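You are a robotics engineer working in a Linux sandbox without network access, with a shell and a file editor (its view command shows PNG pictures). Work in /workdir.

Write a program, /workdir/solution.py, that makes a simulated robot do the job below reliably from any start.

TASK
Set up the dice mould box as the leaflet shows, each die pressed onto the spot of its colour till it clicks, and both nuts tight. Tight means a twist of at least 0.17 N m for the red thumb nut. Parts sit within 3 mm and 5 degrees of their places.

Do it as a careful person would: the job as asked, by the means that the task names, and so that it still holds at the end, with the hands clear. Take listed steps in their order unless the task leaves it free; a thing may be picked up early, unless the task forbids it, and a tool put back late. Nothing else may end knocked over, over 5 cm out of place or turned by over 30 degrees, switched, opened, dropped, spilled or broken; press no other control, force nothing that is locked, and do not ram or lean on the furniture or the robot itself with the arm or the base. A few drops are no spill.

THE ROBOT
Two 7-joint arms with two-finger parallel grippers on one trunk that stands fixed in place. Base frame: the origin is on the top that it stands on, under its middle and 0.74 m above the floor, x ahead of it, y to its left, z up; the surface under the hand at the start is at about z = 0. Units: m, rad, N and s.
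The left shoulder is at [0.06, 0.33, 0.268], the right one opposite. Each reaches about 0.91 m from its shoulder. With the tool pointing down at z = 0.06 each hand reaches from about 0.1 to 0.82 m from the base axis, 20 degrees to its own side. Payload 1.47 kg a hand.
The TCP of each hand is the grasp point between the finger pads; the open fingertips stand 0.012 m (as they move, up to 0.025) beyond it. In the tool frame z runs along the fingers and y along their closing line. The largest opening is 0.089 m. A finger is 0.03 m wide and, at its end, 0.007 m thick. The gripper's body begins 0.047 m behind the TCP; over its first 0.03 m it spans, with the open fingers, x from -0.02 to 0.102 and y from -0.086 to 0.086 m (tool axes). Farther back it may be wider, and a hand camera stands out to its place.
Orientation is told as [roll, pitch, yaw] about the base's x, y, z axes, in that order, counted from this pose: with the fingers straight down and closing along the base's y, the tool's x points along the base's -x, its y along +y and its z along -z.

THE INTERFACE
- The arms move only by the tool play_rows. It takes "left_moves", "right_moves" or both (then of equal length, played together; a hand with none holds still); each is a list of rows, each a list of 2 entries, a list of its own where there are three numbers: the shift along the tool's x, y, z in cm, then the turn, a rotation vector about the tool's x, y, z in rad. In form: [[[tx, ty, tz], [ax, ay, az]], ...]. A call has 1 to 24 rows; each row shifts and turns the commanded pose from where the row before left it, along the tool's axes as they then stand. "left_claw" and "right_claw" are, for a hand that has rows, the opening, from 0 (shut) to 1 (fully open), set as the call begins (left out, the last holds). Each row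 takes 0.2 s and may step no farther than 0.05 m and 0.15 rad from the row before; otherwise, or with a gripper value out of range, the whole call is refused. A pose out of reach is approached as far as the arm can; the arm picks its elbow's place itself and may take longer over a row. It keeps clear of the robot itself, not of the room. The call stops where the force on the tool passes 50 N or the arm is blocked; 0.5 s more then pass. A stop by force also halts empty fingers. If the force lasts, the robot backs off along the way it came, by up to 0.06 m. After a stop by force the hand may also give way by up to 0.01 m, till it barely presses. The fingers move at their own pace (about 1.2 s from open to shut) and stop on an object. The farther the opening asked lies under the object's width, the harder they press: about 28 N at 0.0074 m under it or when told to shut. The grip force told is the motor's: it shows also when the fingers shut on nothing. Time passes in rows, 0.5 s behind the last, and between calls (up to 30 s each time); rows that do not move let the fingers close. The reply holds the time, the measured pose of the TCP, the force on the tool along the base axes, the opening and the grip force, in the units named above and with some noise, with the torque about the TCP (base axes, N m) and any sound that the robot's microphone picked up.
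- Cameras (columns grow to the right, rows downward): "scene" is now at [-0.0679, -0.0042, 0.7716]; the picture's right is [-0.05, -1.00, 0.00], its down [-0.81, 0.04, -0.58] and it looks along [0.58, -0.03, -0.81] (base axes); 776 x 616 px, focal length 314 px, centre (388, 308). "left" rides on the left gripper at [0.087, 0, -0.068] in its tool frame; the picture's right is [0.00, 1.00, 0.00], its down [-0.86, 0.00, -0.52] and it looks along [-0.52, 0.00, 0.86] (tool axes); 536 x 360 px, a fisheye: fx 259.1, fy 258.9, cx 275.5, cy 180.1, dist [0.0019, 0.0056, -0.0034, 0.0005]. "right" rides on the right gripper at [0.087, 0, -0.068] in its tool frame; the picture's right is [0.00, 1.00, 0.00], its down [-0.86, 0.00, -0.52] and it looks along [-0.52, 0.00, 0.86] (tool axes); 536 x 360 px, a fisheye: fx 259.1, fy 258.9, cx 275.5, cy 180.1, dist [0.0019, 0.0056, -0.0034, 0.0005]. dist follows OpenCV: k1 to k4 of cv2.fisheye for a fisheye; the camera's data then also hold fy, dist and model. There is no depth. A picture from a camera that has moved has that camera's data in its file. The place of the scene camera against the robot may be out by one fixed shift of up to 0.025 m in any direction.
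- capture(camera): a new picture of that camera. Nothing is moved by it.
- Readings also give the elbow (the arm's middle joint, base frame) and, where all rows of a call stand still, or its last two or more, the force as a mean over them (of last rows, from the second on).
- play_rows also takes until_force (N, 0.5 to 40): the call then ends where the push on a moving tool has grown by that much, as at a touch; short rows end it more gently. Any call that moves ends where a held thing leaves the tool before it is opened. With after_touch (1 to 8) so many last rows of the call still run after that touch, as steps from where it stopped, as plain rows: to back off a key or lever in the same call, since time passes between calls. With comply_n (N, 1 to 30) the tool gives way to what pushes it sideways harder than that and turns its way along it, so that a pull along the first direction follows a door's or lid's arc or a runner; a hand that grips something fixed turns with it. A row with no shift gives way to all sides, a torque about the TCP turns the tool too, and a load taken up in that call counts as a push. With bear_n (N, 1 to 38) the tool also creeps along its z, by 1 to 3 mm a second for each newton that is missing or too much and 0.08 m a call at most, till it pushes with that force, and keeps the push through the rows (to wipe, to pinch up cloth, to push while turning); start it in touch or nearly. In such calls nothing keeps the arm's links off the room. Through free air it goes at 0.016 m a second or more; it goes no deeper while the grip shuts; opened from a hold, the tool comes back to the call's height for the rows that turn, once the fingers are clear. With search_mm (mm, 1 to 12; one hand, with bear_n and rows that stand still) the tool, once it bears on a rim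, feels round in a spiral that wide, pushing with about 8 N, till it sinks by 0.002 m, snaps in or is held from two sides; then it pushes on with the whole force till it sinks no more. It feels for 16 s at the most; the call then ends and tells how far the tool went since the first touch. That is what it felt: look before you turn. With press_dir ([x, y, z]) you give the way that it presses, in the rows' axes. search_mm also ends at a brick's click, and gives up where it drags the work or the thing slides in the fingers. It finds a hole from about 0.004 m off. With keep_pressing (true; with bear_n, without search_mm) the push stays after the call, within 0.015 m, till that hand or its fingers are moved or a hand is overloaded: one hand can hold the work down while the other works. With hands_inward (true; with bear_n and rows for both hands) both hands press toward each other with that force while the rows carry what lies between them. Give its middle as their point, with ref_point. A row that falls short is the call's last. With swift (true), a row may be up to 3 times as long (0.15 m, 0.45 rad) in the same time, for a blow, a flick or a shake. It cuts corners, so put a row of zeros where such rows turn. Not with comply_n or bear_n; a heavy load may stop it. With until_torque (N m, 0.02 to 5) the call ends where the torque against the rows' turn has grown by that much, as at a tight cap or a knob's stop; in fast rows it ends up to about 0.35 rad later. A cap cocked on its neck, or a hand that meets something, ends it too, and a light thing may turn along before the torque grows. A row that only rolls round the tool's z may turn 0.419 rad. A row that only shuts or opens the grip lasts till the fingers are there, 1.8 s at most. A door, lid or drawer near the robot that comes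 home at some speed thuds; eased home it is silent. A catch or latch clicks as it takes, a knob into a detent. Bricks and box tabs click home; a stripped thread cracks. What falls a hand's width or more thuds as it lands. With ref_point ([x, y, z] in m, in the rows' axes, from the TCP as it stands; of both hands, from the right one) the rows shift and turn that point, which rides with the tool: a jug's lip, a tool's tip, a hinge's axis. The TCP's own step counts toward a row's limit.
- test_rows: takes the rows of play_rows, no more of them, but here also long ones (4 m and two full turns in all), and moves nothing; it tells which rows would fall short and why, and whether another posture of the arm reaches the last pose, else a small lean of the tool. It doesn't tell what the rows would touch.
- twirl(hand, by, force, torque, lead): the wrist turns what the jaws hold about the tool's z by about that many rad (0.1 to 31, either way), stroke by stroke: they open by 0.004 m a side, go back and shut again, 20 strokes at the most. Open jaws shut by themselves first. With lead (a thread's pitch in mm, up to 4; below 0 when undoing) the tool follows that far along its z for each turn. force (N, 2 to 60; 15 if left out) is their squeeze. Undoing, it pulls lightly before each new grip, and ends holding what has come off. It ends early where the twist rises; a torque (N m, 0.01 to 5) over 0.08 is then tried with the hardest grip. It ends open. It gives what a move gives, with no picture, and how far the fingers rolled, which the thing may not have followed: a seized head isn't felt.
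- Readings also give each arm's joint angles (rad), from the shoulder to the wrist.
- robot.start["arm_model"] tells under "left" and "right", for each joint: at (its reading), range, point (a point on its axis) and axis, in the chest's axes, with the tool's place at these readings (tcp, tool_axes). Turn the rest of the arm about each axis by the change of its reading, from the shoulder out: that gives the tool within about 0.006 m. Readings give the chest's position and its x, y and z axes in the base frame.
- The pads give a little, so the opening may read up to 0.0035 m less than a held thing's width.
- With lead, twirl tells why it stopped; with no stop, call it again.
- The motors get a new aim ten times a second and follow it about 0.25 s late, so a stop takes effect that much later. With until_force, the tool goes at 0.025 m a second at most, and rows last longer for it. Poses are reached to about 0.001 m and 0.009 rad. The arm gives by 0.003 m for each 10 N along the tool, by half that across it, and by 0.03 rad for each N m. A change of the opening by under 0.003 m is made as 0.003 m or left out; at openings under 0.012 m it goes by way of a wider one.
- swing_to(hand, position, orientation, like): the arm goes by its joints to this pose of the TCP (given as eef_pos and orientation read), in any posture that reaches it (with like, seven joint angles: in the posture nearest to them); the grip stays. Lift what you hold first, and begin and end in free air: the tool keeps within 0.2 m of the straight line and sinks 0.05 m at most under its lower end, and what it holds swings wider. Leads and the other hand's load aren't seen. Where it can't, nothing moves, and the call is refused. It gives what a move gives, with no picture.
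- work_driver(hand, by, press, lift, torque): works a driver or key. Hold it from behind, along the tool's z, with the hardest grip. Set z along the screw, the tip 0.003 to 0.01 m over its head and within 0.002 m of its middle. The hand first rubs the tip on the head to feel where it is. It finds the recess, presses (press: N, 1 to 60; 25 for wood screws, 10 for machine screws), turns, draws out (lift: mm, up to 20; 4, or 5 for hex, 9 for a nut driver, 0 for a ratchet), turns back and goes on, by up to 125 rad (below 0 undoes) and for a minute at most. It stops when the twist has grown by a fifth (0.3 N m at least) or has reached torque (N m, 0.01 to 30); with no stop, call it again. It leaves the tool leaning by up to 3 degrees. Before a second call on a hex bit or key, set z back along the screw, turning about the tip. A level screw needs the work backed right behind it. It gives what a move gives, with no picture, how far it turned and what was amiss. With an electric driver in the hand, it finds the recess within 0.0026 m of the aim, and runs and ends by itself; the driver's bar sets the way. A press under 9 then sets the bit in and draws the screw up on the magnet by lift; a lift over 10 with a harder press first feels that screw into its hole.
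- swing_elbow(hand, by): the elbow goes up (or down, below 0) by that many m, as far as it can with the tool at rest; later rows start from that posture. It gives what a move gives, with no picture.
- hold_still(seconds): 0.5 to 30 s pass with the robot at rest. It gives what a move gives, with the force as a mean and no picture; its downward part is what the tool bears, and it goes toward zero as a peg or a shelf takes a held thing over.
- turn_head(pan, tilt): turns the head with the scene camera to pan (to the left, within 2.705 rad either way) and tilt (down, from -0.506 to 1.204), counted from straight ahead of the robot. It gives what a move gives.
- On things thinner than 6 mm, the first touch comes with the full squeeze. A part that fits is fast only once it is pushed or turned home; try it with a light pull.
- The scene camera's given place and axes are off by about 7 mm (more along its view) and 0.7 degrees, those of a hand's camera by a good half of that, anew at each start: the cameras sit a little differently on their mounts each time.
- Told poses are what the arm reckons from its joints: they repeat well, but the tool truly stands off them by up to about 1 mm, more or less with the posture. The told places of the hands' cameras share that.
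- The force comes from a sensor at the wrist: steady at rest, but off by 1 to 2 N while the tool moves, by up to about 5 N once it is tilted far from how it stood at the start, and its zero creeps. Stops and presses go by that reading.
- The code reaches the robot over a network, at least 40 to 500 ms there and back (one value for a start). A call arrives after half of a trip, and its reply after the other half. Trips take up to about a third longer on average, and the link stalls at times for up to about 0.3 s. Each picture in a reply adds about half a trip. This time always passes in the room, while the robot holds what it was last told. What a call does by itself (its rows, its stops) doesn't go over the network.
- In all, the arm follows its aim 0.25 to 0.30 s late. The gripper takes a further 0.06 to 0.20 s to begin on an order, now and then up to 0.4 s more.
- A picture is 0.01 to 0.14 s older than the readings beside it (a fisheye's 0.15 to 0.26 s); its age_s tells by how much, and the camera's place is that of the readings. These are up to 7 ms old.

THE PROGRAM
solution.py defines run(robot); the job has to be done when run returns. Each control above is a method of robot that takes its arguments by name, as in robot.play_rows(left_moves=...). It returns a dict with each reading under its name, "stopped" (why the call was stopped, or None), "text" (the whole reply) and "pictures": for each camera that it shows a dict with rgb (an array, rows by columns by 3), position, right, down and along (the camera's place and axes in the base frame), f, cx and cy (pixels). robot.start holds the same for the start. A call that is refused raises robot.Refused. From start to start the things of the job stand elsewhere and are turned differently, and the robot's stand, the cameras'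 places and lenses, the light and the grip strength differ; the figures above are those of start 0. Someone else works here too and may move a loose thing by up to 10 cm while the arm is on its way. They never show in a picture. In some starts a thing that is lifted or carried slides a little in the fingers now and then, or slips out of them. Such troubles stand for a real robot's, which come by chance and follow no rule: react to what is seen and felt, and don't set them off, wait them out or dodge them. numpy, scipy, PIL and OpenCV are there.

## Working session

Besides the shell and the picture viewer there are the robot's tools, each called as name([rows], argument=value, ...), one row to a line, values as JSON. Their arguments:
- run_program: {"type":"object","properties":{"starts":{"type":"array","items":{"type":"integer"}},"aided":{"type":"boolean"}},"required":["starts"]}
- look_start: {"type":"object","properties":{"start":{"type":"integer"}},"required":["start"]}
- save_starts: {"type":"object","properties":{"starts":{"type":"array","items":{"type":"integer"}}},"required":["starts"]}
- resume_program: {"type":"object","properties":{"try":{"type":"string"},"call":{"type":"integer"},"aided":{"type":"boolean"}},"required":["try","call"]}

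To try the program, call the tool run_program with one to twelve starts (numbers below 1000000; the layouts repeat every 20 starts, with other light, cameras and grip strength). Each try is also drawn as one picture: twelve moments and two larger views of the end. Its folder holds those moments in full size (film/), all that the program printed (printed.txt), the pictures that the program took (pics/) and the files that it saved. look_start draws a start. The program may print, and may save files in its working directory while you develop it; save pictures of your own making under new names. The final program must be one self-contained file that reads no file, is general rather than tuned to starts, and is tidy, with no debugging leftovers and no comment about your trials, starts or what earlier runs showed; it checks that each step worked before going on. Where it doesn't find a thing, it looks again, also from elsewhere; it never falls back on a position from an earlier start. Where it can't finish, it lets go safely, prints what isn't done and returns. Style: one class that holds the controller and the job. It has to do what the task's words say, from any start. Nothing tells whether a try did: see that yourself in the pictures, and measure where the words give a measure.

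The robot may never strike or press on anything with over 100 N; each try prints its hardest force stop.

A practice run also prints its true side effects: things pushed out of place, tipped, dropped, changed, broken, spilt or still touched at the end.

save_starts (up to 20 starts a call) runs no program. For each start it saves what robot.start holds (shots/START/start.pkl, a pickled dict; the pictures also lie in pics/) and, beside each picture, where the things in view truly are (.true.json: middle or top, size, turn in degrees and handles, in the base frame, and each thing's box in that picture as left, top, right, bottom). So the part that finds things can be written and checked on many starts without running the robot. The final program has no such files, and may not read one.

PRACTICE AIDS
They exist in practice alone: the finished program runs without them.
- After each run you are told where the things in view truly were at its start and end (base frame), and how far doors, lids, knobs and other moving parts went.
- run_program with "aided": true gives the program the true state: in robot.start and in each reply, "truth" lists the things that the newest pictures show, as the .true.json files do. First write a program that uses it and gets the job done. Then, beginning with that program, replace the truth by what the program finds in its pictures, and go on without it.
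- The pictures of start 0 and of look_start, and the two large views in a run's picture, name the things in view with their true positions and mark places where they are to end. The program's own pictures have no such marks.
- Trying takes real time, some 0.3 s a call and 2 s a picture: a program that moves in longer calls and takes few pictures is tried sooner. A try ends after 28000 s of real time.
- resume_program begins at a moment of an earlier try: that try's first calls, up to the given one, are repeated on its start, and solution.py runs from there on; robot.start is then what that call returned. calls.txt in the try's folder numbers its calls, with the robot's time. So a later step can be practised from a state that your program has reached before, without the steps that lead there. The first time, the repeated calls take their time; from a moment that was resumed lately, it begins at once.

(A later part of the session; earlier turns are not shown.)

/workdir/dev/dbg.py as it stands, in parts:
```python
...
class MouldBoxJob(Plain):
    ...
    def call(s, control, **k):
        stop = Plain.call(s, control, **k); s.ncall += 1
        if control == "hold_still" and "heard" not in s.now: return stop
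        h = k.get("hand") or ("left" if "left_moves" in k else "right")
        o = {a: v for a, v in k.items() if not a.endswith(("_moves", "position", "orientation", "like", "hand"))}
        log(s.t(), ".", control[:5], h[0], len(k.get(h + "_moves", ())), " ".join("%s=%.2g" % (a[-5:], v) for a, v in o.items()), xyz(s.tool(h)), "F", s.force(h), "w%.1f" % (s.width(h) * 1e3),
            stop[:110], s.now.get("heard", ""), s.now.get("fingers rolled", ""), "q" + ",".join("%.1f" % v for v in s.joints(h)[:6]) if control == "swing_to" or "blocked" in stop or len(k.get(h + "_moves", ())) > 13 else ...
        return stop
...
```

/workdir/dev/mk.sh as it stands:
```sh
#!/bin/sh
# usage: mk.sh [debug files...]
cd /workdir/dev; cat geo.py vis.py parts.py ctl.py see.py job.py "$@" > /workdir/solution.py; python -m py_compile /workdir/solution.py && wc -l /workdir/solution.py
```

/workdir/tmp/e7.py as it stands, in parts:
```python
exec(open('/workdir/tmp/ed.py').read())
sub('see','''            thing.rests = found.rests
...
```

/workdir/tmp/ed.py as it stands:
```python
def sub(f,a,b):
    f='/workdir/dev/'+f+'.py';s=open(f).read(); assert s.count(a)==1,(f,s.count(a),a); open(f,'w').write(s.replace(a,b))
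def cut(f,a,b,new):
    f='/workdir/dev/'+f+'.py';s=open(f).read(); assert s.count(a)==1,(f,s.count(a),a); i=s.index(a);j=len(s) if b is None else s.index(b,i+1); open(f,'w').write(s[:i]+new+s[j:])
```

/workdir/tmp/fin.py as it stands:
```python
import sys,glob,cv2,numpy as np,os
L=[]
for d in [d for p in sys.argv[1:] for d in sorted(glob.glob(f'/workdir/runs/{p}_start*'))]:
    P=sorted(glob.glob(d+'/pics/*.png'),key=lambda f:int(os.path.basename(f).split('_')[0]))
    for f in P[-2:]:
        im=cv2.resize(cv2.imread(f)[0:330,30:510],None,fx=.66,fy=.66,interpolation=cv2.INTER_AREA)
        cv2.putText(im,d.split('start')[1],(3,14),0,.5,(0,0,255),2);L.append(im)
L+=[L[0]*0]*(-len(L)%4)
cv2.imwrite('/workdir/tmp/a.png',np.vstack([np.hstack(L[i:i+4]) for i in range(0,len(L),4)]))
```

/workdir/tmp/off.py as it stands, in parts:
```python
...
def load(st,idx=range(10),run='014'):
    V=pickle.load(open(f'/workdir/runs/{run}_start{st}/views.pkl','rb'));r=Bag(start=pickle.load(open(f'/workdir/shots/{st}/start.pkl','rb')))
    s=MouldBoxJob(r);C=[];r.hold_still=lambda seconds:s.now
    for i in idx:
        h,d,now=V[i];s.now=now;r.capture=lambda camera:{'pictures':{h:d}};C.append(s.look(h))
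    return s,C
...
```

View /workdir/tmp/a.png

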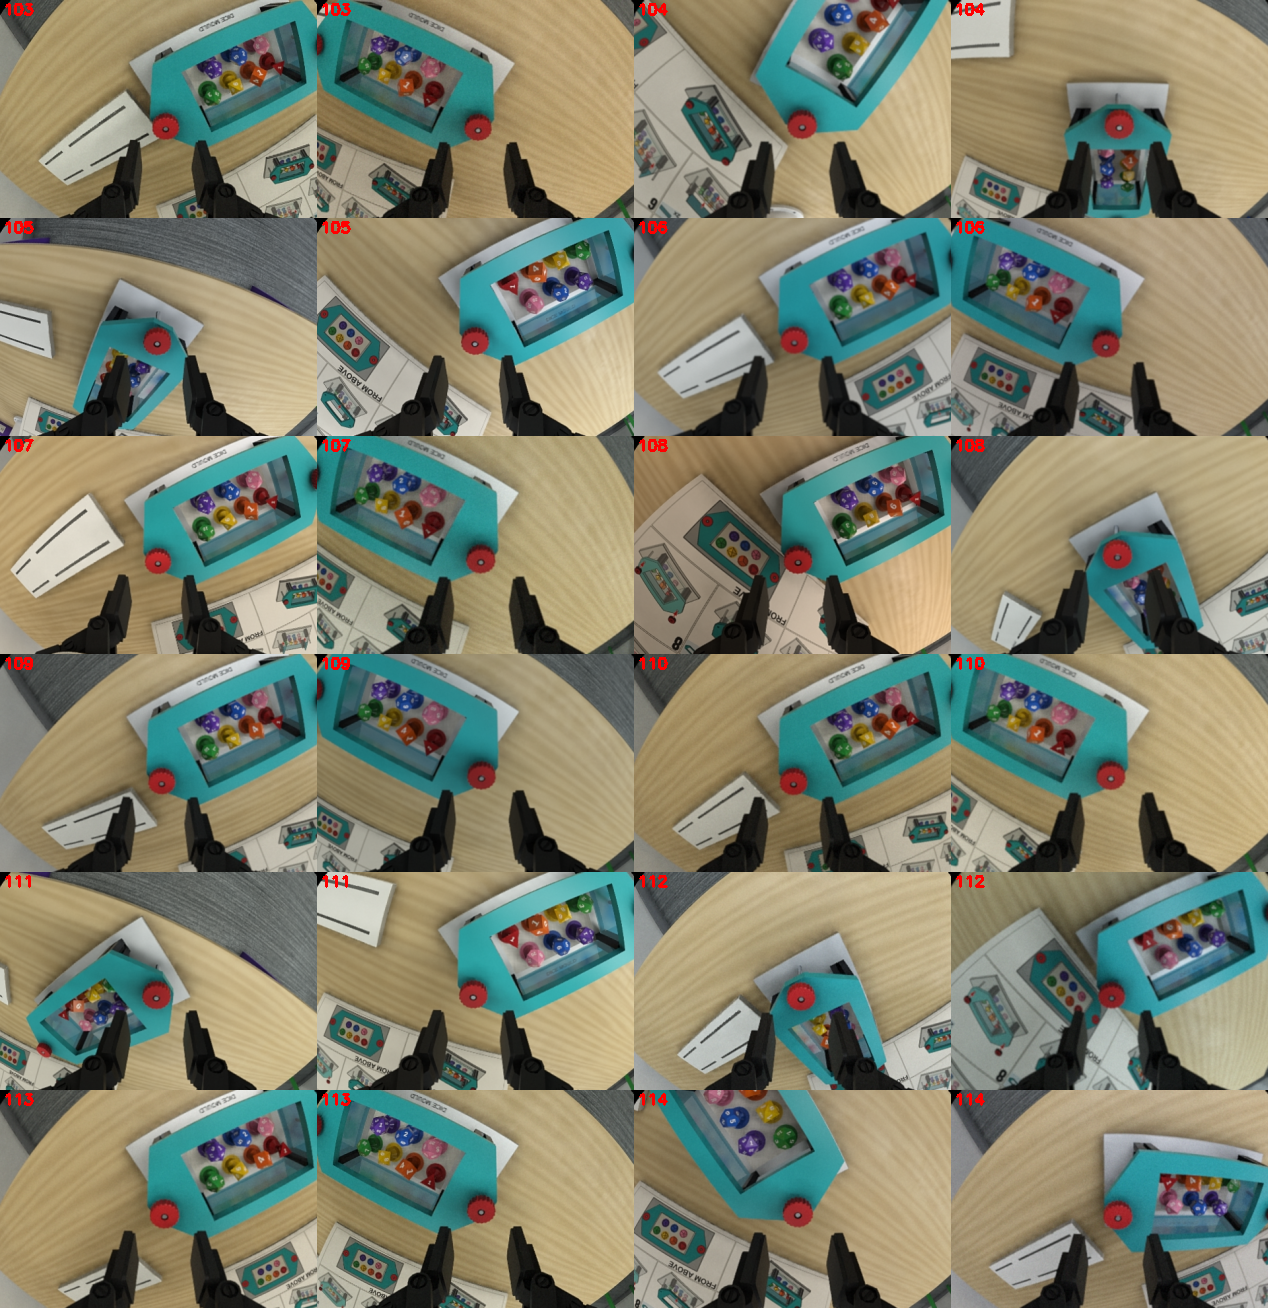

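run_program(starts=[115,116,117,118])

```text
start 115: the program ran to its end; ended at 1851 s after 836 calls; force stops 0; side effects: none; picture: runs/042_start115/film.png
truly, at the start (base frame, m): mould base middle [0.5, 0.0, 0.044], turned 90.0 degrees; grooved post middle [0.63, -0.055, 0.029], turned 47.0 degrees; grooved post middle [0.254, 0.365, 0.029], turned 123.0 degrees; grooved post middle [0.592, 0.324, 0.029], turned -85.0 degrees; grooved post middle [0.361, 0.084, 0.029], turned 57.0 degrees; long acrylic wall middle [0.441, 0.269, 0.03], turned 90.0 degrees; long acrylic wall middle [0.497, 0.268, 0.03], turned 90.0 degrees; short acrylic wall middle [0.442, 0.404, 0.03], turned 90.0 degrees; short acrylic wall middle [0.498, 0.403, 0.03], turned 90.0 degrees; clamp frame middle [0.372, -0.334, 0.005], turned -166.0 degrees; red four-sided die middle [0.368, -0.125, 0.006], turned 13.0 degrees; orange six-sided die middle [0.629, 0.058, 0.01], turned 106.0 degrees; yellow eight-sided die middle [0.62, -0.39, 0.009], turned 61.0 degrees; green ten-sided die middle [0.597, -0.267, 0.01], turned 152.0 degrees; pink percentile die middle [0.663, -0.149, 0.01], turned 5.0 degrees; blue twelve-sided die middle [0.599, -0.171, 0.01], turned 113.0 degrees
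truly, at the end (base frame, m): mould base middle [0.496, 0.0, 0.044], turned 90.0 degrees; grooved post middle [0.542, 0.075, 0.036], turned 90.0 degrees; grooved post middle [0.54, -0.075, 0.035], turned 0.0 degrees; grooved post middle [0.45, -0.074, 0.035], turned 179.0 degrees; grooved post middle [0.452, 0.076, 0.035], turned 89.0 degrees; long acrylic wall middle [0.451, 0.0, 0.039], turned -90.0 degrees; long acrylic wall middle [0.541, 0.0, 0.039], turned 90.0 degrees; short acrylic wall middle [0.496, -0.075, 0.039], turned 0.0 degrees; short acrylic wall middle [0.497, 0.075, 0.039], turned 180.0 degrees; clamp frame middle [0.496, 0.001, 0.069], turned -90.0 degrees; red four-sided die middle [0.479, -0.048, 0.03], turned -140.0 degrees; orange six-sided die middle [0.478, -0.015, 0.035], turned 86.0 degrees; yellow eight-sided die middle [0.478, 0.017, 0.033], turned -139.0 degrees; green ten-sided die middle [0.478, 0.049, 0.033], turned -172.0 degrees; pink percentile die middle [0.512, -0.034, 0.033], turned -139.0 degrees; blue twelve-sided die middle [0.512, 0.0, 0.033], turned 35.0 degrees
Done.

start 116: the program ran to its end; ended at 1705 s after 950 calls; force stops 0; side effects: none; picture: runs/042_start116/film.png
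truly, at the start (base frame, m): mould base middle [0.529, -0.044, 0.044], turned -7.0 degrees; grooved post middle [0.404, 0.154, 0.029], turned -103.0 degrees; grooved post middle [0.322, 0.041, 0.029], turned 41.0 degrees; grooved post middle [0.579, 0.311, 0.029], turned 15.0 degrees; grooved post middle [0.362, 0.307, 0.029], turned 31.0 degrees; long acrylic wall middle [0.452, 0.2, 0.03], turned 90.0 degrees; long acrylic wall middle [0.508, 0.2, 0.03], turned 90.0 degrees; short acrylic wall middle [0.452, 0.335, 0.03], turned 90.0 degrees; short acrylic wall middle [0.508, 0.335, 0.03], turned 90.0 degrees; clamp frame middle [0.45, -0.274, 0.005], turned 96.0 degrees; red four-sided die middle [0.479, -0.434, 0.006], turned 179.0 degrees; orange six-sided die middle [0.602, -0.352, 0.01], turned 54.0 degrees; yellow eight-sided die middle [0.657, -0.377, 0.009], turned -165.0 degrees; green ten-sided die middle [0.582, -0.169, 0.01], turned -7.0 degrees; pink percentile die middle [0.614, -0.489, 0.01], turned 144.0 degrees; blue twelve-sided die middle [0.335, -0.108, 0.01], turned 118.0 degrees
truly, at the end (base frame, m): mould base middle [0.526, -0.043, 0.044], turned -6.0 degrees; grooved post middle [0.596, -0.096, 0.035], turned -6.0 degrees; grooved post middle [0.606, -0.006, 0.035], turned -6.0 degrees; grooved post middle [0.456, 0.01, 0.035], turned -6.0 degrees; grooved post middle [0.447, -0.08, 0.035], turned -6.0 degrees; long acrylic wall middle [0.531, 0.002, 0.039], turned 174.0 degrees; long acrylic wall middle [0.521, -0.087, 0.039], turned 174.0 degrees; short acrylic wall middle [0.452, -0.036, 0.039], turned 84.0 degrees; short acrylic wall middle [0.601, -0.051, 0.039], turned 84.0 degrees; clamp frame middle [0.526, -0.043,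 0.069], turned 174.0 degrees; red four-sided die middle [0.479, -0.018, 0.03], turned 3.0 degrees; orange six-sided die middle [0.512, -0.023, 0.035], turned 125.0 degrees; yellow eight-sided die middle [0.544, -0.026, 0.033], turned -70.0 degrees; green ten-sided die middle [0.576, -0.03, 0.033], turned -161.0 degrees; pink percentile die middle [0.49, -0.055, 0.033], turned -164.0 degrees; blue twelve-sided die middle [0.524, -0.059, 0.033], turned 148.0 degrees
Setback: stopped in row 6 (left hand): the held thing left the tool; the commanded pose is now the measured one
Setback: stopped in row 2 (left hand): the held thing left the tool; the commanded pose is now the measured one
Setback: the fingers met something
Done.

start 117: the program ran to its end; ended at 1771 s after 956 calls; force stops 0; side effects: none; picture: runs/042_start117/film.png
truly, at the start (base frame, m): mould base middle [0.497, 0.005, 0.044], turned 79.0 degrees; grooved post middle [0.377, 0.023, 0.029], turned -118.0 degrees; grooved post middle [0.408, 0.199, 0.029], turned 59.0 degrees; grooved post middle [0.634, 0.294, 0.029], turned -67.0 degrees; grooved post middle [0.417, 0.381, 0.029], turned -149.0 degrees; long acrylic wall middle [0.504, 0.252, 0.03], turned 99.0 degrees; long acrylic wall middle [0.559, 0.261, 0.03], turned 99.0 degrees; short acrylic wall middle [0.483, 0.386, 0.03], turned 99.0 degrees; short acrylic wall middle [0.538, 0.394, 0.03], turned 99.0 degrees; clamp frame middle [0.357, -0.272, 0.005], turned -178.0 degrees; red four-sided die middle [0.667, -0.094, 0.006], turned 50.0 degrees; orange six-sided die middle [0.659, -0.277, 0.01], turned -2.0 degrees; yellow eight-sided die middle [0.586, -0.463, 0.009], turned -156.0 degrees; green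 ten-sided die middle [0.6, -0.3, 0.01], turned -30.0 degrees; pink percentile die middle [0.538, -0.334, 0.01], turned 60.0 degrees; blue twelve-sided die middle [0.539, -0.192, 0.01], turned -34.0 degrees
truly, at the end (base frame, m): mould base middle [0.492, 0.009, 0.044], turned 80.0 degrees; grooved post middle [0.461, 0.091, 0.035], turned -100.0 degrees; grooved post middle [0.549, 0.075, 0.036], turned 80.0 degrees; grooved post middle [0.523, -0.073, 0.035], turned -100.0 degrees; grooved post middle [0.434, -0.057, 0.035], turned 170.0 degrees; long acrylic wall middle [0.448, 0.016, 0.039], turned 80.0 degrees; long acrylic wall middle [0.536, 0.001, 0.039], turned 80.0 degrees; short acrylic wall middle [0.506, 0.083, 0.039], turned 170.0 degrees; short acrylic wall middle [0.479, -0.065, 0.039], turned 170.0 degrees; clamp frame middle [0.492, 0.01, 0.069], turned -100.0 degrees; red four-sided die middle [0.467, -0.036, 0.03], turned -156.0 degrees; orange six-sided die middle [0.471, -0.003, 0.035], turned 45.0 degrees; yellow eight-sided die middle [0.477, 0.028, 0.033], turned -148.0 degrees; green ten-sided die middle [0.482, 0.06, 0.033], turned -114.0 degrees; pink percentile die middle [0.501, -0.027, 0.033], turned -119.0 degrees; blue twelve-sided die middle [0.507, 0.006, 0.033], turned 55.0 degrees
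Setback: stopped in row 11 (left hand): the held thing left the tool; the commanded pose is now the measured one
Done.

start 118: the program ran to its end; ended at 1818 s after 1111 calls; force stops 0; side effects: none; picture: runs/042_start118/film.png
truly, at the start (base frame, m): mould base middle [0.479, 0.205, 0.044], turned 157.0 degrees; grooved post middle [0.331, -0.017, 0.029], turned 85.0 degrees; grooved post middle [0.806, 0.388, 0.029], turned -164.0 degrees; grooved post middle [0.757, 0.396, 0.029], turned -40.0 degrees; grooved post middle [0.582, 0.602, 0.029], turned 45.0 degrees; long acrylic wall middle [0.602, 0.449, 0.03], turned 38.0 degrees; long acrylic wall middle [0.637, 0.405, 0.03], turned 38.0 degrees; short acrylic wall middle [0.708, 0.533, 0.03], turned 38.0 degrees; short acrylic wall middle [0.743, 0.489, 0.03], turned 38.0 degrees; clamp frame middle [0.231, 0.076, 0.005], turned 34.0 degrees; red four-sided die middle [0.149, -0.117, 0.006], turned -109.0 degrees; orange six-sided die middle [0.39, 0.376, 0.01], turned -96.0 degrees; yellow eight-sided die middle [0.292, -0.09, 0.009], turned 91.0 degrees; green ten-sided die middle [0.104, 0.233, 0.01], turned -145.0 degrees; pink percentile die middle [0.041, 0.166, 0.01], turned 110.0 degrees; blue twelve-sided die middle [0.132, -0.229, 0.01], turned 102.0 degrees
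truly, at the end (base frame, m): mould base middle [0.477, 0.204, 0.044], turned 157.0 degrees; grooved post middle [0.391, 0.191, 0.035], turned 68.0 degrees; grooved post middle [0.564, 0.216, 0.035], turned 158.0 degrees; grooved post middle [0.425, 0.274, 0.036], turned -22.0 degrees; grooved post middle [0.529, 0.133, 0.035], turned -23.0 degrees; long acrylic wall middle [0.495, 0.245, 0.039], turned -23.0 degrees; long acrylic wall middle [0.46, 0.162, 0.039], turned -23.0 degrees; short acrylic wall middle [0.408, 0.233, 0.039], turned 67.0 degrees; short acrylic wall middle [0.546, 0.174, 0.039], turned 67.0 degrees; clamp frame middle [0.478, 0.204, 0.069], turned -23.0 degrees; orange six-sided die middle [0.485, 0.181, 0.035], turned 4.0 degrees; yellow eight-sided die middle [0.456, 0.193, 0.033], turned 94.0 degrees; green ten-sided die middle [0.426, 0.206, 0.033], turned -150.0 degrees; pink percentile die middle [0.515, 0.205, 0.033], turned 166.0 degrees; blue twelve-sided die middle [0.484, 0.218, 0.033], turned 103.0 degrees; purple twenty-sided die middle [0.452, 0.232, 0.034], turned 88.0 degrees
Setback: the arm was blocked short of its way
Setback: stopped in row 2 (left hand): the arm was blocked (upper arm on something outside); the commanded pose is now the measured one
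Setback: stopped in row 4 (left hand): the arm was blocked (upper arm on something outside); the commanded pose is now the measured one
Setback: stopped in row 4 (left hand): the arm was blocked (upper arm on something outside); the commanded pose is now the measured one
Setback: stopped in row 4 (left hand): the arm was blocked (upper arm on something outside); the commanded pose is now the measured one
Setback: stopped in row 8 (left hand): the arm was blocked (forearm on something outside); the commanded pose is now the measured one
Setback: stopped in row 5 (left hand): the arm was blocked (forearm on something outside); the commanded pose is now the measured one
Done.
```

run_program(starts=[119,120,121,122])

```text
start 119: the program ran to its end; ended at 1992 s after 1138 calls; force stops 0; side effects: none; picture: runs/043_start119/film.png
truly, at the start (base frame, m): mould base middle [0.531, -0.145, 0.044], turned -178.0 degrees; grooved post middle [0.612, 0.114, 0.029], turned -118.0 degrees; grooved post middle [0.477, 0.424, 0.029], turned 149.0 degrees; grooved post middle [0.622, 0.169, 0.029], turned -90.0 degrees; grooved post middle [0.61, 0.268, 0.029], turned 25.0 degrees; long acrylic wall middle [0.376, 0.154, 0.03], turned 68.0 degrees; long acrylic wall middle [0.428, 0.133, 0.03], turned 68.0 degrees; short acrylic wall middle [0.427, 0.279, 0.03], turned 68.0 degrees; short acrylic wall middle [0.479, 0.258, 0.03], turned 68.0 degrees; clamp frame middle [0.291, -0.336, 0.005], turned -17.0 degrees; red four-sided die middle [0.436, 0.006, 0.006], turned -143.0 degrees; orange six-sided die middle [0.541, -0.255, 0.01], turned 67.0 degrees; yellow eight-sided die middle [0.423, -0.045, 0.009], turned -62.0 degrees; green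 ten-sided die middle [0.554, -0.392, 0.01], turned 41.0 degrees; pink percentile die middle [0.554, 0.055, 0.01], turned -116.0 degrees; blue twelve-sided die middle [0.623, -0.374, 0.01], turned 61.0 degrees
truly, at the end (base frame, m): mould base middle [0.528, -0.147, 0.044], turned -178.0 degrees; grooved post middle [0.455, -0.195, 0.035], turned -178.0 degrees; grooved post middle [0.452, -0.105, 0.036], turned 2.0 degrees; grooved post middle [0.602, -0.1, 0.036], turned -88.0 degrees; grooved post middle [0.605, -0.189, 0.035], turned 1.0 degrees; long acrylic wall middle [0.53, -0.192, 0.039], turned 2.0 degrees; long acrylic wall middle [0.528, -0.102, 0.039], turned 2.0 degrees; short acrylic wall middle [0.604, -0.144, 0.039], turned -88.0 degrees; clamp frame middle [0.528, -0.148, 0.069], turned 2.0 degrees; red four-sided die middle [0.578, -0.165, 0.03], turned 180.0 degrees; orange six-sided die middle [0.545, -0.165, 0.035], turned 133.0 degrees; yellow eight-sided die middle [0.513, -0.166, 0.033], turned 118.0 degrees; pink percentile die middle [0.562, -0.13, 0.033], turned 161.0 degrees; blue twelve-sided die middle [0.528, -0.131, 0.033], turned 124.0 degrees; purple twenty-sided die middle [0.494, -0.133, 0.034], turned 55.0 degrees; red thumb nut middle [0.424, -0.151, 0.081], turned -84.0 degrees
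Setback: stopped in row 9 (right hand): the held thing left the tool; the commanded pose is now the measured one
Setback: stopped in row 5 (right hand): the held thing left the tool; the commanded pose is now the measured one
Setback: stopped in row 20 (left hand): the held thing left the tool; the commanded pose is now the measured one
Done.

start 120: the program ran to its end; ended at 1580 s after 898 calls; force stops 0; side effects: none; picture: runs/043_start120/film.png
truly, at the start (base frame, m): mould base middle [0.526, 0.01, 0.044], turned -150.0 degrees; grooved post middle [0.364, 0.166, 0.029], turned 78.0 degrees; grooved post middle [0.596, 0.255, 0.029], turned -12.0 degrees; grooved post middle [0.338, 0.214, 0.029], turned 29.0 degrees; grooved post middle [0.541, 0.184, 0.029], turned -93.0 degrees; long acrylic wall middle [0.433, 0.275, 0.03], turned 89.0 degrees; long acrylic wall middle [0.489, 0.274, 0.03], turned 89.0 degrees; short acrylic wall middle [0.436, 0.41, 0.03], turned 89.0 degrees; short acrylic wall middle [0.492, 0.409, 0.03], turned 89.0 degrees; clamp frame middle [0.435, -0.3, 0.005], turned 88.0 degrees; red four-sided die middle [0.336, -0.128, 0.006], turned 6.0 degrees; orange six-sided die middle [0.613, -0.339, 0.01], turned -174.0 degrees; yellow eight-sided die middle [0.528, -0.232, 0.009], turned 177.0 degrees; green ten-sided die middle [0.664, -0.368, 0.01], turned -130.0 degrees; pink percentile die middle [0.552, -0.325, 0.01], turned -15.0 degrees; blue twelve-sided die middle [0.566, -0.173, 0.01], turned 177.0 degrees
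truly, at the end (base frame, m): mould base middle [0.516, 0.014, 0.044], turned -150.0 degrees; grooved post middle [0.473, -0.062, 0.035], turned 30.0 degrees; grooved post middle [0.559, 0.09, 0.035], turned -60.0 degrees; grooved post middle [0.604, 0.012, 0.035], turned 30.0 degrees; grooved post middle [0.429, 0.016, 0.036], turned -150.0 degrees; long acrylic wall middle [0.494, 0.053, 0.039], turned 30.0 degrees; long acrylic wall middle [0.538, -0.025, 0.039], turned -150.0 degrees; short acrylic wall middle [0.451, -0.024, 0.039], turned -60.0 degrees; short acrylic wall middle [0.582, 0.051, 0.039], turned 120.0 degrees; clamp frame middle [0.516, 0.014, 0.069], turned -151.0 degrees; red four-sided die middle [0.568, 0.023, 0.03], turned -94.0 degrees; orange six-sided die middle [0.539, 0.006, 0.035], turned -139.0 degrees; yellow eight-sided die middle [0.511, -0.01, 0.033], turned -33.0 degrees; green ten-sided die middle [0.483, -0.025, 0.033], turned -126.0 degrees; pink percentile die middle [0.537, 0.045, 0.033], turned -84.0 degrees; blue twelve-sided die middle [0.508, 0.028, 0.033], turned 156.0 degrees
Setback: the nut part is not where it was
Done.

start 121: the program ran to its end; ended at 1654 s after 901 calls; force stops 0; side effects: none; picture: runs/043_start121/film.png
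truly, at the start (base frame, m): mould base middle [0.456, -0.003, 0.044], turned 47.0 degrees; grooved post middle [0.328, 0.182, 0.029], turned 74.0 degrees; grooved post middle [0.648, 0.069, 0.029], turned 74.0 degrees; grooved post middle [0.603, 0.364, 0.029], turned 127.0 degrees; grooved post middle [0.572, 0.255, 0.029], turned 137.0 degrees; long acrylic wall middle [0.416, 0.263, 0.03], turned 87.0 degrees; long acrylic wall middle [0.472, 0.26, 0.03], turned 87.0 degrees; short acrylic wall middle [0.424, 0.398, 0.03], turned 87.0 degrees; short acrylic wall middle [0.48, 0.395, 0.03], turned 87.0 degrees; clamp frame middle [0.437, -0.215, 0.005], turned -179.0 degrees; red four-sided die middle [0.621, -0.231, 0.006], turned -33.0 degrees; orange six-sided die middle [0.597, -0.3, 0.01], turned -123.0 degrees; yellow eight-sided die middle [0.523, -0.359, 0.009], turned 45.0 degrees; green ten-sided die middle [0.499, -0.506, 0.01], turned -154.0 degrees; pink percentile die middle [0.427, -0.446, 0.01], turned -82.0 degrees; blue twelve-sided die middle [0.643, -0.143, 0.01], turned 124.0 degrees
truly, at the end (base frame, m): mould base middle [0.45, 0.001, 0.044], turned 46.0 degrees; grooved post middle [0.47, 0.086, 0.036], turned 46.0 degrees; grooved post middle [0.365, -0.022, 0.035], turned 46.0 degrees; grooved post middle [0.43, -0.085, 0.035], turned 136.0 degrees; grooved post middle [0.534, 0.023, 0.035], turned 136.0 degrees; long acrylic wall middle [0.418, 0.033, 0.039], turned 46.0 degrees; long acrylic wall middle [0.482, -0.03, 0.039], turned 46.0 degrees; short acrylic wall middle [0.398, -0.054, 0.039], turned 136.0 degrees; short acrylic wall middle [0.502, 0.055, 0.039], turned -44.0 degrees; clamp frame middle [0.45, 0.0, 0.069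], turned -134.0 degrees; red four-sided die middle [0.403, -0.022, 0.03], turned 114.0 degrees; orange six-sided die middle [0.426, 0.002, 0.035], turned -123.0 degrees; yellow eight-sided die middle [0.448, 0.025, 0.033], turned -17.0 degrees; green ten-sided die middle [0.47, 0.048, 0.033], turned -158.0 degrees; pink percentile die middle [0.438, -0.035, 0.033], turned 100.0 degrees; blue twelve-sided die middle [0.461, -0.01, 0.033], turned 49.0 degrees
Setback: stopped in row 4 (left hand): the held thing left the tool; the commanded pose is now the measured one
Done.

start 122: the program ran to its end; ended at 1606 s after 844 calls; force stops 0; side effects: none; picture: runs/043_start122/film.png
truly, at the start (base frame, m): mould base middle [0.496, -0.063, 0.044], turned 91.0 degrees; grooved post middle [0.56, -0.264, 0.029], turned -177.0 degrees; grooved post middle [0.601, 0.204, 0.029], turned 7.0 degrees; grooved post middle [0.328, 0.24, 0.029], turned -8.0 degrees; grooved post middle [0.615, -0.003, 0.029], turned 78.0 degrees; long acrylic wall middle [0.445, 0.194, 0.03], turned 89.0 degrees; long acrylic wall middle [0.501, 0.193, 0.03], turned 89.0 degrees; short acrylic wall middle [0.447, 0.329, 0.03], turned 89.0 degrees; short acrylic wall middle [0.503, 0.328, 0.03], turned 89.0 degrees; clamp frame middle [0.415, -0.357, 0.005], turned 88.0 degrees; red four-sided die middle [0.571, -0.438, 0.006], turned 96.0 degrees; orange six-sided die middle [0.619, -0.527, 0.01], turned 57.0 degrees; yellow eight-sided die middle [0.638, -0.12, 0.009], turned -31.0 degrees; green ten-sided die middle [0.628, 0.059, 0.01], turned 57.0 degrees; pink percentile die middle [0.513, -0.255, 0.01], turned -54.0 degrees; blue twelve-sided die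 middle [0.613, -0.299, 0.01], turned -118.0 degrees
truly, at the end (base frame, m): mould base middle [0.493, -0.062, 0.044], turned 91.0 degrees; grooved post middle [0.539, -0.137, 0.035], turned -179.0 degrees; grooved post middle [0.537, 0.013, 0.035], turned 1.0 degrees; grooved post middle [0.449, -0.138, 0.035], turned -89.0 degrees; grooved post middle [0.447, 0.013, 0.035], turned 90.0 degrees; long acrylic wall middle [0.448, -0.063, 0.039], turned -89.0 degrees; long acrylic wall middle [0.538, -0.062, 0.039], turned 91.0 degrees; short acrylic wall middle [0.494, -0.138, 0.039], turned 1.0 degrees; short acrylic wall middle [0.493, 0.013, 0.039], turned -179.0 degrees; clamp frame middle [0.493, -0.062, 0.069], turned -90.0 degrees; red four-sided die middle [0.477, -0.111, 0.03], turned -138.0 degrees; orange six-sided die middle [0.475, -0.078, 0.035], turned 44.0 degrees; yellow eight-sided die middle [0.474, -0.046, 0.033], turned 117.0 degrees; green ten-sided die middle [0.474, -0.014, 0.033], turned -155.0 degrees; pink percentile die middle [0.509, -0.096, 0.033], turned 174.0 degrees; blue twelve-sided die middle [0.509, -0.062, 0.033], turned 97.0 degrees
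Done.
```

```bash
cd /workdir; python tmp/fin.py 042 043; grep -n -i "block" runs/042_start118/calls.txt | cut -c1-200; head -3 runs/042_start118/calls.txt; grep -l "something outside" runs/*/printed.txt; grep "something outside" runs/*/log.txt | grep " \. " | sed 's/  */ /g' | cut -c1-260 | tail -n 12
```

```text
1 1.0 s play_rows
2 2.4 s play_rows
3 6.5 s swing_to
runs/018_start11/printed.txt
runs/019_start11/printed.txt
runs/022_start9/printed.txt
runs/026_start22/printed.txt
runs/042_start118/printed.txt
runs/018_start11/log.txt: 592 1189.7 . play_ l 4 [497.8 425.7 112.5] F [-1.3 1. 1.1] w4.1 stopped in row 2 (left hand): the arm was blocked (forearm on something outside); the commanded pose is now th 
runs/018_start11/log.txt: 593 1190.9 . play_ l 4 [497.2 425. 113.8] F [-1.2 1. 1.2] w4.1 stopped in row 2 (left hand): the arm was blocked (forearm on something outside); the commanded pose is now th 
runs/019_start11/log.txt: 779 1285.4 . play_ r 23 _claw=0.22 [515.8 249.9 122.6] F [-0.4 -0.9 0.1] w19.6 stopped in row 23 (right hand): the arm was blocked (upper arm on something outside); the commanded pose is no 
runs/022_start9/log.txt: 931 1363.2 . play_ l 18 _claw=0.67 [ 58.8 509.4 297. ] F [ 0.3 -1.3 1.4] w60.5 stopped in row 13 (left hand): the arm was blocked (upper arm on something outside); the commanded pose is now q-1.3,-1.1,-0.1,2.6,-0.1,1.6
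runs/026_start22/log.txt: 288 402.2 . play_ r 11 [354.3 364.7 75. ] F [ 0.3 1.3 -0.1] w17.6 stopped in row 8 (right hand): the arm was blocked (upper arm on something outside); the commanded pose is now q0.5,1.2,0.9,1.3,-0.3,0.5
```

View /workdir/tmp/a.png

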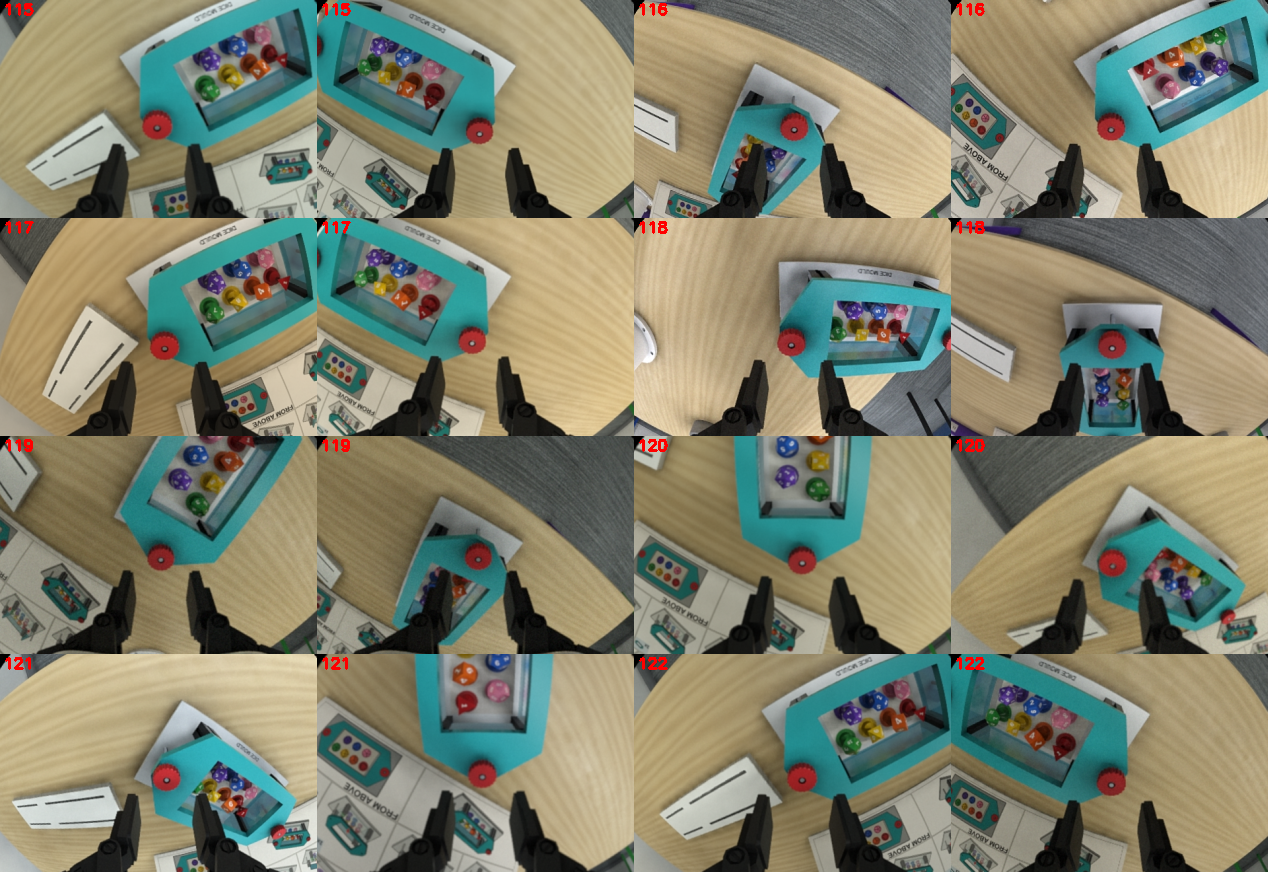

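View /workdir/runs/042_start118/film.png

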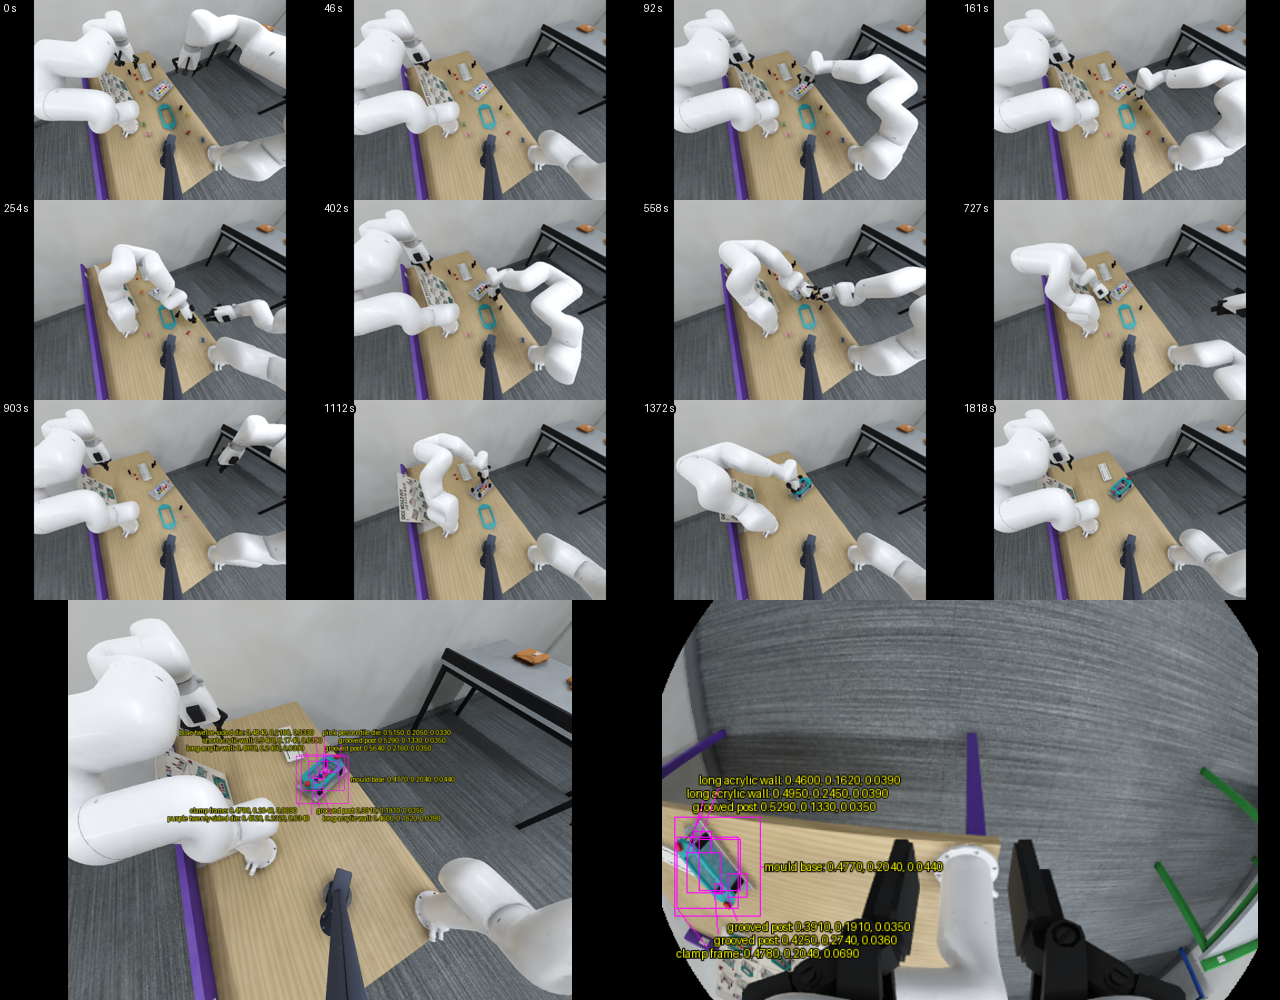

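```bash
cd /workdir && awk '$2>120 && $2<960{printf "%s", ($1%20==0? "\n" $1 "@" $2 " ":"") substr($4,1,1)}' runs/042_start118/calls.txt; echo; python - <<'E'
import glob,json,os,numpy as np
for f in sorted(glob.glob('/workdir/runs/042_start118/pics/*.json'),key=lambda f:int(os.path.basename(f).split('_')[0])):
    n=int(os.path.basename(f).split('_')[0])
    if 480<n<740:
        d=json.load(open(f)); print(os.path.basename(f)[:-5],(np.array(d['position'])*1e3).round().astype(int),end=' | ')
E
grep -m1 stock runs/039_start98/log.txt | cut -c1-900
```

```text
tstphctppptpppp
120@155.8 ttphctppptphcstpphcp
140@180.8 ppppptppstphcppppppp
160@212.9 pppppppppppppppttphc
180@236.7 tppptphcstpphcpppppp
200@265.0 ptpstphcpppppppppppp
220@300.5 pppppppppppptpststph
240@328.1 ctppptphcstpphcppppp
260@357.2 pptptphcpppppppppppt
280@382.0 tphcttphctppptpppptt
300@410.2 phctppptphcstpphcppp
320@435.2 pppptpptphcppppppppp
340@482.2 pppppppppppppppttphc
360@506.8 ttphctppptppppttphct
380@534.0 ppptphcstpphcppppppp
400@562.2 tpptphcppppppppptpst
420@600.4 stphctppptttttttttpp
440@618.8 tptttttttttttttttttt
460@625.1 tttttttttttttttttttt
480@628.7 ttpppptpstphctphctph
500@654.1 ctphctphctptphctphct
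520@671.6 phctphctphctptstphct
540@695.9 ppptphctpphcpppppppt
560@727.4 ppstphcppppppppppppp
580@760.0 ppppppppppttphctpppt
600@790.5 ppppttphctppptphcstp
620@818.5 phcpppppptpptpptpptp
640@839.1 ptptpptptpptptpstptp
660@871.3 ppptptphctphctphctph
680@890.6 ctphctptphctphctphct
700@909.5 phctphctptstphctpppt
720@939.0 phcppppppppppttphct
540_left [514 478 412] | 544_left [626 179 387] | 549_left [492  82 412] | 553_left [333  58 396] | 557_left [371 592 396] | 563_right [ 514 -478  413] | 567_right [ 627 -178  387] | 571_right [492 -81 414] | 575_right [333 -56 398] | 579_right [ 372 -592  397] | 588_right [455  13 144] | 596_right [333 239 143] | 601_left [383 369  75] | 617_left [537 151 170] | 646_left [ 90  41 117] | 660_left [ 301 -137  143] | 669_left [281 -91 171] | 675_right [ 324 -226  103] | 722_left [514 478 413] | 726_left [626 180 388] | 730_left [492  82 413] | 734_left [333  58 398] | 738_left [371 591 397] |  104  112.9     stock frame [231  76   5] 0.80 z1.0 | long wall [637 405  29] 0.91 z1.0 | long wall [602 449  29] 0.73 z1.0 | short wall [708 532  30] 0.84 z1.0 | short wall [742 488  30] 0.70 z1.0 | post [808 389  28] 0.76 z1.0 | post [760 397  28] 0.74 z1.0 | post [331 -18  28] 0.70 z1.0 | post [582 601  28] 0.41 z1.0 | nut [580 540   7] 0.85 z1.0 | nut [534 488   7] 0.81 z1.0 | red [ 151 -117    9] 0.64 z-0.0 | orange [391 375  11] 0.70 z0.0 | yellow [292 -91  10] 0.83 z0.1 | green [104 232  10] 0.83 z0.1 | pink [ 41 165  11] 0.52 z0.1 | blue [ 133 -229   10] 0.68 z0.0 | purple [81 -1 10] 0.74 z0.1
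```

```bash
cd /workdir && cmp solution.py old/final_a.py && mkdir -p old/dev_a && cp dev/*.py dev/mk.sh old/dev_a/ && python - <<'E'
exec(open('/workdir/tmp/ed.py').read())
sub('dbg','''if control == "swing_to" or "blocked" in stop or len(k.get(h + "_moves", ())) > 13 else "")''','''if control == "swing_to" or "blocked" in stop or len(k.get(h + "_moves", ())) > 2 and "until_force" not in k else "")''')
E
sh dev/mk.sh dbg.py; cat tmp/lg.sh
```

```text
2024 /workdir/solution.py
# usage: lg.sh run from to   (call numbers)
grep -v 'pic ' /workdir/runs/$1/log.txt | awk -v a=$2 -v b=$3 '$1>=a && $1<=b' | sed 's/play_ //; s/(.* hand): the force on the tool changed.* row.s line[^ ]*/TOUCH/; s/the force on the tool changed by as much as was asked; the commanded pose now.\{0,12\}/TOUCH/; s/stopped in//; s/it sank and bears again, or is held from two sides/SANK/; s/  */ /g' | cut -c1-${4:-150}
```

run_program(starts=[118,138], aided=true)

```text
start 118: the program ran to its end; ended at 1724 s after 948 calls; force stops 0; side effects: none; picture: runs/044_start118/film.png
truly, at the start (base frame, m): mould base middle [0.479, 0.205, 0.044], turned 157.0 degrees; grooved post middle [0.331, -0.017, 0.029], turned 85.0 degrees; grooved post middle [0.806, 0.388, 0.029], turned -164.0 degrees; grooved post middle [0.757, 0.396, 0.029], turned -40.0 degrees; grooved post middle [0.582, 0.602, 0.029], turned 45.0 degrees; long acrylic wall middle [0.602, 0.449, 0.03], turned 38.0 degrees; long acrylic wall middle [0.637, 0.405, 0.03], turned 38.0 degrees; short acrylic wall middle [0.708, 0.533, 0.03], turned 38.0 degrees; short acrylic wall middle [0.743, 0.489, 0.03], turned 38.0 degrees; clamp frame middle [0.231, 0.076, 0.005], turned 34.0 degrees; red four-sided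 die middle [0.149, -0.117, 0.006], turned -109.0 degrees; orange six-sided die middle [0.39, 0.376, 0.01], turned -96.0 degrees; yellow eight-sided die middle [0.292, -0.09, 0.009], turned 91.0 degrees; green ten-sided die middle [0.104, 0.233, 0.01], turned -145.0 degrees; pink percentile die middle [0.041, 0.166, 0.01], turned 110.0 degrees; blue twelve-sided die middle [0.132, -0.229, 0.01], turned 102.0 degrees
truly, at the end (base frame, m): mould base middle [0.476, 0.203, 0.044], turned 159.0 degrees; grooved post middle [0.39, 0.189, 0.035], turned 159.0 degrees; grooved post middle [0.562, 0.218, 0.035], turned 159.0 degrees; grooved post middle [0.422, 0.273, 0.035], turned -112.0 degrees; grooved post middle [0.529, 0.134, 0.035], turned -22.0 degrees; long acrylic wall middle [0.492, 0.245, 0.039], turned -22.0 degrees; long acrylic wall middle [0.46, 0.161, 0.039], turned -21.0 degrees; short acrylic wall middle [0.546, 0.175, 0.039], turned 69.0 degrees; short acrylic wall middle [0.405, 0.23, 0.039], turned 69.0 degrees; clamp frame middle [0.476, 0.203, 0.069], turned -22.0 degrees; orange six-sided die middle [0.484, 0.181, 0.035], turned -12.0 degrees; yellow eight-sided die middle [0.454, 0.192, 0.033], turned 95.0 degrees; green ten-sided die middle [0.425, 0.204, 0.033], turned -150.0 degrees; pink percentile die middle [0.513, 0.206, 0.033], turned 108.0 degrees; blue twelve-sided die middle [0.482, 0.218, 0.033], turned 42.0 degrees; purple twenty-sided die middle [0.45, 0.231, 0.034], turned 90.0 degrees
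Done.
t=1724 calls=948 pics=96 cpu=87 mem=376

start 138: the program ran to its end; ended at 794 s after 924 calls; force stops 0; side effects: mb die12 is still touched; picture: runs/044_start138/film.png
truly, at the start (base frame, m): mould base middle [0.479, 0.205, 0.044], turned 157.0 degrees; grooved post middle [0.331, -0.017, 0.029], turned 85.0 degrees; grooved post middle [0.806, 0.388, 0.029], turned -164.0 degrees; grooved post middle [0.757, 0.396, 0.029], turned -40.0 degrees; grooved post middle [0.582, 0.602, 0.029], turned 45.0 degrees; long acrylic wall middle [0.602, 0.449, 0.03], turned 38.0 degrees; long acrylic wall middle [0.637, 0.405, 0.03], turned 38.0 degrees; short acrylic wall middle [0.708, 0.533, 0.03], turned 38.0 degrees; short acrylic wall middle [0.743, 0.489, 0.03], turned 38.0 degrees; clamp frame middle [0.231, 0.076, 0.005], turned 34.0 degrees; red four-sided die middle [0.149, -0.117, 0.006], turned -109.0 degrees; orange six-sided die middle [0.39, 0.376, 0.01], turned -96.0 degrees; yellow eight-sided die middle [0.292, -0.09, 0.009], turned 91.0 degrees; green ten-sided die middle [0.104, 0.233, 0.01], turned -145.0 degrees; pink percentile die middle [0.041, 0.166, 0.01], turned 110.0 degrees; blue twelve-sided die middle [0.132, -0.229, 0.01], turned 102.0 degrees
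truly, at the end (base frame, m): mould base middle [0.478, 0.204, 0.044], turned 157.0 degrees; grooved post middle [0.331, -0.017, 0.029], turned 85.0 degrees; grooved post middle [0.806, 0.388, 0.029], turned -164.0 degrees; grooved post middle [0.757, 0.396, 0.029], turned -40.0 degrees; grooved post middle [0.582, 0.602, 0.029], turned 45.0 degrees; long acrylic wall middle [0.602, 0.449, 0.03], turned 38.0 degrees; long acrylic wall middle [0.637, 0.405, 0.03], turned 38.0 degrees; short acrylic wall middle [0.708, 0.533, 0.03], turned 38.0 degrees; short acrylic wall middle [0.743, 0.489, 0.03], turned 38.0 degrees; clamp frame middle [0.231, 0.076, 0.005], turned 34.0 degrees; red four-sided die middle [0.516, 0.17, 0.03], turned -68.0 degrees; orange six-sided die middle [0.486, 0.181, 0.035], turned 2.0 degrees; yellow eight-sided die middle [0.456, 0.194, 0.033], turned -87.0 degrees; green ten-sided die middle [0.427, 0.206, 0.033], turned 35.0 degrees; pink percentile die middle [0.041, 0.166, 0.01], turned 110.0 degrees; blue twelve-sided die middle [0.15, -0.225, 0.069], turned 101.0 degrees
Setback: the green part is not where it was
Setback: the arm was blocked short of its way
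Setback: the arm was blocked short of its way
Setback: the arm was blocked short of its way
Setback: the arm was blocked short of its way
Setback: the arm was blocked short of its way
Setback: the arm was blocked short of its way
Setback: the arm was blocked short of its way
Setback: the arm was blocked short of its way
Setback: the arm was blocked short of its way
Setback: the arm was blocked short of its way
Setback: the arm was blocked short of its way
Setback: the arm was blocked short of its way
Setback: the arm was blocked short of its way
Setback: the arm was blocked short of its way
Setback: the arm was blocked short of its way
Setback: the arm was blocked short of its way
Setback: the arm was blocked short of its way
Setback: the arm was blocked short of its way
Setback: the arm was blocked short of its way
Setback: the arm was blocked short of its way
Not done: the blue part, the pink part, the post part, the post part, the post part, the post part, the long wall part, the long wall part, the short wall part, the short wall part, the frame part, the nut part, the nut part, tightening the nuts.
t=794 calls=924 pics=67 cpu=110 mem=375
```

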